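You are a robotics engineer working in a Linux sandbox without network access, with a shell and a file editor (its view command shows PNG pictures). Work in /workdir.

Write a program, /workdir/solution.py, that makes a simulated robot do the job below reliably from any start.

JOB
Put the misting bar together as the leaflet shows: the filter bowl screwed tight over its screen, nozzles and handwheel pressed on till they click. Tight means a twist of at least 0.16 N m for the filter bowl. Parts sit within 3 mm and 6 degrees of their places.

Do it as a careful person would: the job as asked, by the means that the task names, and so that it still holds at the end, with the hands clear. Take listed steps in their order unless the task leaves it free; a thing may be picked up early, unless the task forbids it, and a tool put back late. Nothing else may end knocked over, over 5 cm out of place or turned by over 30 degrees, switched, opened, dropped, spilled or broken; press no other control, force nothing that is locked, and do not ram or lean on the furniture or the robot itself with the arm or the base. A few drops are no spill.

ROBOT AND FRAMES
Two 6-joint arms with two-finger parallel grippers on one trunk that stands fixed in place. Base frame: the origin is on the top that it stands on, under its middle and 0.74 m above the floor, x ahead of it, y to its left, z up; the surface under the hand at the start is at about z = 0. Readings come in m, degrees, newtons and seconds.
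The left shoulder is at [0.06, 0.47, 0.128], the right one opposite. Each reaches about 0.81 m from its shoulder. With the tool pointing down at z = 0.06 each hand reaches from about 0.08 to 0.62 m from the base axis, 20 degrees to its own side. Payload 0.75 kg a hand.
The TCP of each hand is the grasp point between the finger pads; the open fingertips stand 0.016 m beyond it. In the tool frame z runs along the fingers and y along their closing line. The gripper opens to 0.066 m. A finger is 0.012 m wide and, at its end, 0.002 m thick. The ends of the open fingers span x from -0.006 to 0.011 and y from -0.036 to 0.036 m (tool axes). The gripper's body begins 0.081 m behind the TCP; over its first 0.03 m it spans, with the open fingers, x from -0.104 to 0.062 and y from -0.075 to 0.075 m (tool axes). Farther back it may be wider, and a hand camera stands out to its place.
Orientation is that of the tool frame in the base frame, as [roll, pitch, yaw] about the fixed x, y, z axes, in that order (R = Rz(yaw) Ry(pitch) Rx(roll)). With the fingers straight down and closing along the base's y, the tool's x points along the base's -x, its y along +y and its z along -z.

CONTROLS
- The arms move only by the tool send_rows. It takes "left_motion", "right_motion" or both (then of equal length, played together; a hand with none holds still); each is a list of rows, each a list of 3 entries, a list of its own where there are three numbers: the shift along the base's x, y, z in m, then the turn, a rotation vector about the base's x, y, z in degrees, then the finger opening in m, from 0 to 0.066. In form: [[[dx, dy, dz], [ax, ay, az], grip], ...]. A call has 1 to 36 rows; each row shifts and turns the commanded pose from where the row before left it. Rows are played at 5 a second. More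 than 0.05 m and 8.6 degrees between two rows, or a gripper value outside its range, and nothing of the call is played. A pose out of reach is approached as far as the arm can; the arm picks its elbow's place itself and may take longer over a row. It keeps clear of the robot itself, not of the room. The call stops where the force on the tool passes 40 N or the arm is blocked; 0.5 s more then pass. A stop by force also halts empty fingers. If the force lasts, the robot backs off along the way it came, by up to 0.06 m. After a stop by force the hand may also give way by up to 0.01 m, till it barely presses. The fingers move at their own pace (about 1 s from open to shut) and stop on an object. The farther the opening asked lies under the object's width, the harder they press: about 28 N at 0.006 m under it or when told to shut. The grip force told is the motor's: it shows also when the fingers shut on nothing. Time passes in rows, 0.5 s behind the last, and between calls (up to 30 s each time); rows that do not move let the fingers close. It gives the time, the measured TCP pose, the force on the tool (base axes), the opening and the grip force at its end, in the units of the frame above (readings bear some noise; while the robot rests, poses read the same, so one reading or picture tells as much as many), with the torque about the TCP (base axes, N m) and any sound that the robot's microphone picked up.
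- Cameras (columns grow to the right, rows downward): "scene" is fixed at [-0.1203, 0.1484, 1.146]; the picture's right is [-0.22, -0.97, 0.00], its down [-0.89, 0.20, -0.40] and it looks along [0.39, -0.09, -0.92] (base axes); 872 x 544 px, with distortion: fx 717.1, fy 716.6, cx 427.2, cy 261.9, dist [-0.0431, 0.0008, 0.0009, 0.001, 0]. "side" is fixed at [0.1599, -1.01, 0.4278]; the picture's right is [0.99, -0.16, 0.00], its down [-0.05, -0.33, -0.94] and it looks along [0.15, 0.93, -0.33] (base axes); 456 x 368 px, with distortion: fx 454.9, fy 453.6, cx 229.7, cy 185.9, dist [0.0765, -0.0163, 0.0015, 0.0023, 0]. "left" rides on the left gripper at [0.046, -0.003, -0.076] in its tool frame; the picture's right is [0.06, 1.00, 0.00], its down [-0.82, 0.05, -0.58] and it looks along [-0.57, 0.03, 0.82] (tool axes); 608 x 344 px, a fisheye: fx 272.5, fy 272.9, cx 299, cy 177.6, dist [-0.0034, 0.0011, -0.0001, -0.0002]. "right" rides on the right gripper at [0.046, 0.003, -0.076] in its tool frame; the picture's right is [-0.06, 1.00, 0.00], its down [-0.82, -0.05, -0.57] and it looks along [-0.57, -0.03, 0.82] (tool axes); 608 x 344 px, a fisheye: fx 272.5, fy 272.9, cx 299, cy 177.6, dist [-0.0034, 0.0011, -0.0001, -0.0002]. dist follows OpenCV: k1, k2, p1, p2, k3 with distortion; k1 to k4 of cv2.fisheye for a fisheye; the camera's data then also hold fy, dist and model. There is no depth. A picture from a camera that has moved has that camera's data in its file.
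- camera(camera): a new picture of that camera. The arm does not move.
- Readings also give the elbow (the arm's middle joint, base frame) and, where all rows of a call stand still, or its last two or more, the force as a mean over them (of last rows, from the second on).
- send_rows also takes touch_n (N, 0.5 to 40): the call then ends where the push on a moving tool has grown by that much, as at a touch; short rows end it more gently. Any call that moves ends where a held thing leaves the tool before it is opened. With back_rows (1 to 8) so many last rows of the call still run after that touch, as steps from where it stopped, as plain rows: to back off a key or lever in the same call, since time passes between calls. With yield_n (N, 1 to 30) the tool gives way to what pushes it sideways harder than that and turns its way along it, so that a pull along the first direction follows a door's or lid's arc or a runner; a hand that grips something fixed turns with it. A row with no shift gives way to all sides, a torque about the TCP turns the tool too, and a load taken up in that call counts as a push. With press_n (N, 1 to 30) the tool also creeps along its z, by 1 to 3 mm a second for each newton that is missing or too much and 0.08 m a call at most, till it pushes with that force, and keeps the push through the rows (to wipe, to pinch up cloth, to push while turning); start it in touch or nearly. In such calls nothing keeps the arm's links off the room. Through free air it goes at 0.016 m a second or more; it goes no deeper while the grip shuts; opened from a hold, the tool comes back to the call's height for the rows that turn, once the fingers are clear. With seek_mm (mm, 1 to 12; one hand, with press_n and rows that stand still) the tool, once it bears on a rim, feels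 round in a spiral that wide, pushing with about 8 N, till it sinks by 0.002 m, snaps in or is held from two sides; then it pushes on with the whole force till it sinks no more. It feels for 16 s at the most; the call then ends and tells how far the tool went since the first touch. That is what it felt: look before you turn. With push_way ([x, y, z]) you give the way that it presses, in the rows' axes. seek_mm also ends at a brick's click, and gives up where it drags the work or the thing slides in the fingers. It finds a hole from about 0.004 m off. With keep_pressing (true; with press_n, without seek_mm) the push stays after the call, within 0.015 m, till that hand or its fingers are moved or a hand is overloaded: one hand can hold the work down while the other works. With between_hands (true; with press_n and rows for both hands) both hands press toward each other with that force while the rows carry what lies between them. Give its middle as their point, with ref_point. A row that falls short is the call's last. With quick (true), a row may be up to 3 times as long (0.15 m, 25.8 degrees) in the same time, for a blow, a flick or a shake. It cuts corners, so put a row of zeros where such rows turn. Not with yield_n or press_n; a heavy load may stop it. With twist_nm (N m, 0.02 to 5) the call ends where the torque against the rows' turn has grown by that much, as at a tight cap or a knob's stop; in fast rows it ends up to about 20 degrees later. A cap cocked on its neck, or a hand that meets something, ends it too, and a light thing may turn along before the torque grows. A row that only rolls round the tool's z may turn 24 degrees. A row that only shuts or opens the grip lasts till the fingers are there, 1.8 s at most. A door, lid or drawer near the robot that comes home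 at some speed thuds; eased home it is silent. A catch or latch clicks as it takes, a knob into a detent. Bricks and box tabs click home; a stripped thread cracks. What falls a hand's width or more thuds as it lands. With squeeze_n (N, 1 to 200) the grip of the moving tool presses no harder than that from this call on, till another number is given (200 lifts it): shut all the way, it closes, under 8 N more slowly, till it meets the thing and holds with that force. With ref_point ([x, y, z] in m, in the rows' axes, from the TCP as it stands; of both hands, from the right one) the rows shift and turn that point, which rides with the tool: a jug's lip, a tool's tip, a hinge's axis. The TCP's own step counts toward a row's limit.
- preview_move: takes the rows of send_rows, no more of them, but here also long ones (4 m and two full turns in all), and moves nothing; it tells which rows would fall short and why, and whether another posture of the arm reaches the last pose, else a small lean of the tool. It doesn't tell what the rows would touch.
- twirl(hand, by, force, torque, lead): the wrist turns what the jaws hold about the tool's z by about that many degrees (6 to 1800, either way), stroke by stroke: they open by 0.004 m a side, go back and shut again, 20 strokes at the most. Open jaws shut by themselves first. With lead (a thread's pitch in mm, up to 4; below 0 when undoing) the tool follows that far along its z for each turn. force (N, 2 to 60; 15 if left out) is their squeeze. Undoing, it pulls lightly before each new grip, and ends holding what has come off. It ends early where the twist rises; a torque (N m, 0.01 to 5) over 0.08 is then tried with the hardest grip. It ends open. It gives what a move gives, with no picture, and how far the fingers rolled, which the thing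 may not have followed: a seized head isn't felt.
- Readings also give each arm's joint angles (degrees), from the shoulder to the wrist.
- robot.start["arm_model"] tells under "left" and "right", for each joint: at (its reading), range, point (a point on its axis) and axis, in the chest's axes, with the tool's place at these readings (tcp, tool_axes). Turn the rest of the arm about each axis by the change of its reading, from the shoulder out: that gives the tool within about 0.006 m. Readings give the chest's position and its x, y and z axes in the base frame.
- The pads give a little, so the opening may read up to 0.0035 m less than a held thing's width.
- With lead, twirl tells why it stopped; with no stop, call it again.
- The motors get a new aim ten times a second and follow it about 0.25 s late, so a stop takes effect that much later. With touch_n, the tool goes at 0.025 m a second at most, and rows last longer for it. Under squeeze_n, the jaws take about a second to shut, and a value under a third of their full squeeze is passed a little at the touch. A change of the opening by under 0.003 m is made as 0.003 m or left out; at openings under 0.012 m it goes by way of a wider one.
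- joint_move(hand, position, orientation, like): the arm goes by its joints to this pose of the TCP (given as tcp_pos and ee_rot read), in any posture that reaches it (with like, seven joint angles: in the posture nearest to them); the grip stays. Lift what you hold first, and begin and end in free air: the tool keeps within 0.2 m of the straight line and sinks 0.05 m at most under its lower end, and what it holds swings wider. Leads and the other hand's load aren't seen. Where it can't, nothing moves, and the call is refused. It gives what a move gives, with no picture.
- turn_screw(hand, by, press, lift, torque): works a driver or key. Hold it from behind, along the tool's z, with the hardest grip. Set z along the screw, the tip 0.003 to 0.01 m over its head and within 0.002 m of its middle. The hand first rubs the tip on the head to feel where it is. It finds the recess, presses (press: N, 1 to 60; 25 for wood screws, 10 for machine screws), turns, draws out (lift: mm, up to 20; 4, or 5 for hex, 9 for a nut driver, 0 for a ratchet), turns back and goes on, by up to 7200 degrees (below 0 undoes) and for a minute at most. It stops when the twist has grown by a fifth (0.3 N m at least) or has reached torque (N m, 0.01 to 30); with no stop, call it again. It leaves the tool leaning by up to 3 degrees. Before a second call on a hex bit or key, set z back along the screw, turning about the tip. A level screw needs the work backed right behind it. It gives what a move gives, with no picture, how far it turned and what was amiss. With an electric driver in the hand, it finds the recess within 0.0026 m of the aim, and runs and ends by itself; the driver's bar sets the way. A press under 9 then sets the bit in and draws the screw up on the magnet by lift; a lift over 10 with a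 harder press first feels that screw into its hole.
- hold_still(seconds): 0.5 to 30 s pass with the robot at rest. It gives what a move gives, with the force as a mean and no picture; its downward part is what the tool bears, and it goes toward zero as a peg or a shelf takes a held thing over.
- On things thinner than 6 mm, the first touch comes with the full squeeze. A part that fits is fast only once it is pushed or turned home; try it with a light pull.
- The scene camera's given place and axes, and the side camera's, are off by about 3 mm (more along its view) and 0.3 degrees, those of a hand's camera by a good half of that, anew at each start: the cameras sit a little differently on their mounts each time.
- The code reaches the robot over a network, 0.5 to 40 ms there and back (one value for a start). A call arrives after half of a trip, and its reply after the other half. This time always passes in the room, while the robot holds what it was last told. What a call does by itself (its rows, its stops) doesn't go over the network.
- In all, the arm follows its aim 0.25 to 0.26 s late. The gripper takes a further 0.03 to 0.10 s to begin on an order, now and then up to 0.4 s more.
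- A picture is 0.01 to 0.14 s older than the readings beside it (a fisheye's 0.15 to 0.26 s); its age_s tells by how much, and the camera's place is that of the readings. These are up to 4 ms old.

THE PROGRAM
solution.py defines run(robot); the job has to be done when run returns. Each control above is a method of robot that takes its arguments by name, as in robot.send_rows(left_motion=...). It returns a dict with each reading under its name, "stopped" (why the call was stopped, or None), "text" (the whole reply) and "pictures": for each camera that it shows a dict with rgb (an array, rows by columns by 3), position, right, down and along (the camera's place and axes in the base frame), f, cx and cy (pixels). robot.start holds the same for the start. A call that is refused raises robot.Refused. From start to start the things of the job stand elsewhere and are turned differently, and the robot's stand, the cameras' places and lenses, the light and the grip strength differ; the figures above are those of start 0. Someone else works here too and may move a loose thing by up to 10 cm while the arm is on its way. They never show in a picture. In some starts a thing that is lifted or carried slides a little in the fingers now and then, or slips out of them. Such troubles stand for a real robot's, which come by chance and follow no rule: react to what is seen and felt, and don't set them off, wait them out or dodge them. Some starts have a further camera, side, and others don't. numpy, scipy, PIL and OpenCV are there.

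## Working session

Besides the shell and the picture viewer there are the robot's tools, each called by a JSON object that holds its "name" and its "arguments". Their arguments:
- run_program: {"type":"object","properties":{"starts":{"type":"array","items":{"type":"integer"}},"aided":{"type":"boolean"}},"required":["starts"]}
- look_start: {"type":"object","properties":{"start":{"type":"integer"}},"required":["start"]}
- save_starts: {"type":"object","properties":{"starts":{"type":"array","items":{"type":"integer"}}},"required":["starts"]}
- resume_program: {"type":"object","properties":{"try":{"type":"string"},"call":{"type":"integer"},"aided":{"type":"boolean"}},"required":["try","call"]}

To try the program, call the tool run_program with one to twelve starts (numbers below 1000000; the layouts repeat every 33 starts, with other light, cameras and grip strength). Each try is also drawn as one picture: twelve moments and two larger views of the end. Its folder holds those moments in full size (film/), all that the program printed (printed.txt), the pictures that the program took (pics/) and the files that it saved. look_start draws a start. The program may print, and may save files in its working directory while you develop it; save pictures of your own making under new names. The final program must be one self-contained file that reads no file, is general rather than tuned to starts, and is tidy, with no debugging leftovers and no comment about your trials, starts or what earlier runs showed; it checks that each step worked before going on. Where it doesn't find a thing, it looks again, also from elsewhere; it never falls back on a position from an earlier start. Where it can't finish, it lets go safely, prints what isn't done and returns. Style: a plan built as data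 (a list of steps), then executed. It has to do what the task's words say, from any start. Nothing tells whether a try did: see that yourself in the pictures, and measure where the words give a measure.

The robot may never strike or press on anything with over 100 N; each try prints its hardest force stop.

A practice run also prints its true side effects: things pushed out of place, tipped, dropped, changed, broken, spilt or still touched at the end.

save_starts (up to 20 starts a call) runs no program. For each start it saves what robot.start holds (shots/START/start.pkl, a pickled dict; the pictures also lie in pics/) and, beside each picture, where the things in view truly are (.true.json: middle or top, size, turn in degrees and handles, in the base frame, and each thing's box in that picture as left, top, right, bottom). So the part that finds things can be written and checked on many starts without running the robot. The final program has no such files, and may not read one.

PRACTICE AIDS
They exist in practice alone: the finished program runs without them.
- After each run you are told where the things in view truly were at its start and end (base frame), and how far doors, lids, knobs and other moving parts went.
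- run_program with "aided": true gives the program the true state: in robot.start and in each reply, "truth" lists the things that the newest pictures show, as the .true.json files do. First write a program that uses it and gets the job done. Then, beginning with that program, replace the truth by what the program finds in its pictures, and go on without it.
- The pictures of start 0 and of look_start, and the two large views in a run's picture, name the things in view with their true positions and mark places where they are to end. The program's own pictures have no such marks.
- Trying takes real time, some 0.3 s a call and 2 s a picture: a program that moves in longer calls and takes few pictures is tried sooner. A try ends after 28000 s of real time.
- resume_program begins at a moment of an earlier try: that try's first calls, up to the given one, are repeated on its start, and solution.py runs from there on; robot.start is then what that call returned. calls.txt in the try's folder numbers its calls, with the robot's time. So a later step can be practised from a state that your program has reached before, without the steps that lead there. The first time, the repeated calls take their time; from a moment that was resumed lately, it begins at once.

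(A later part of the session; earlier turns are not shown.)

View /workdir/runs/046_start304/film.png

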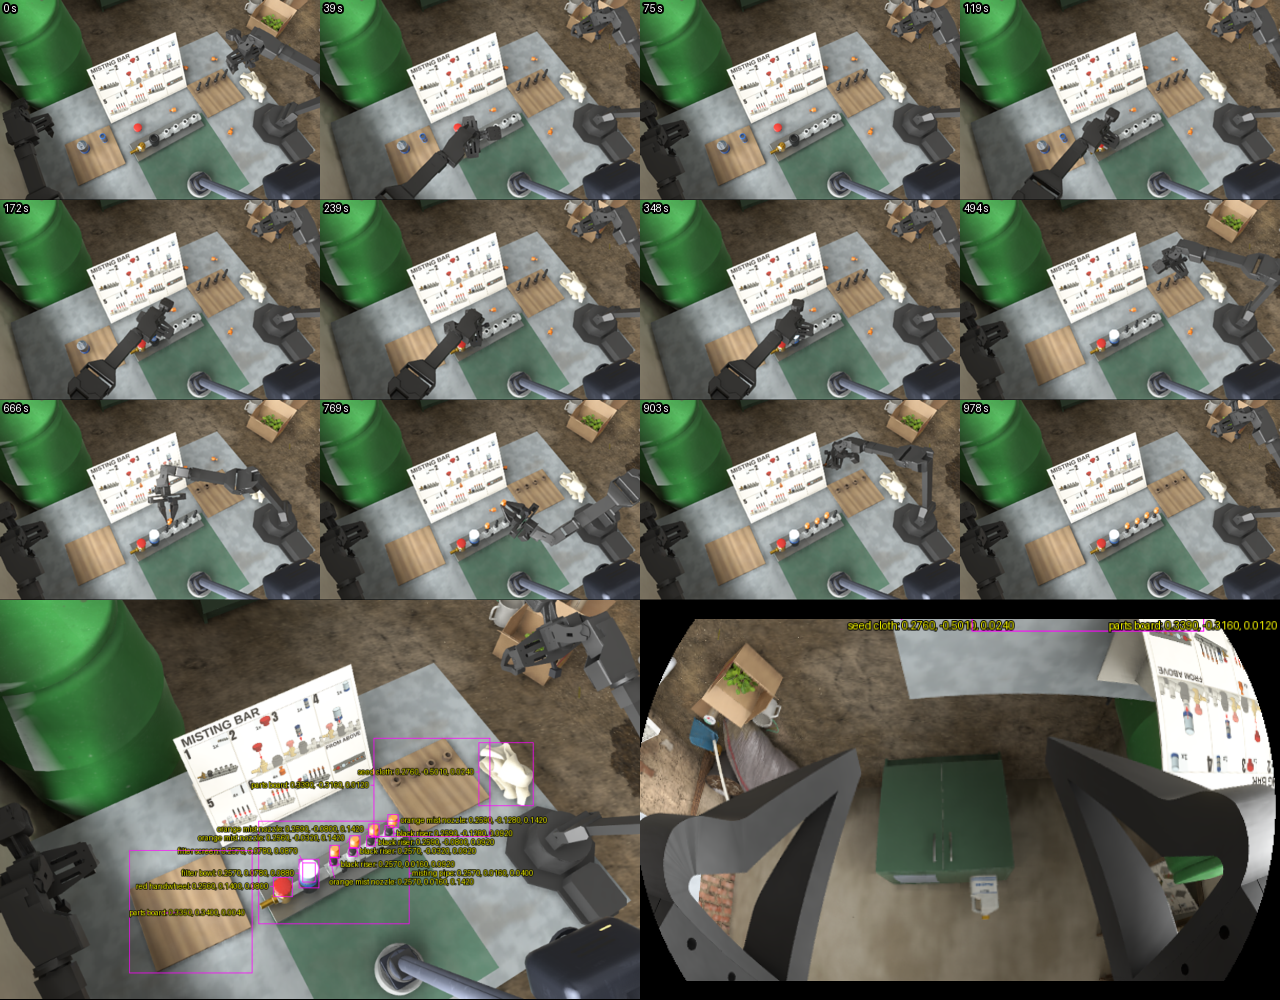

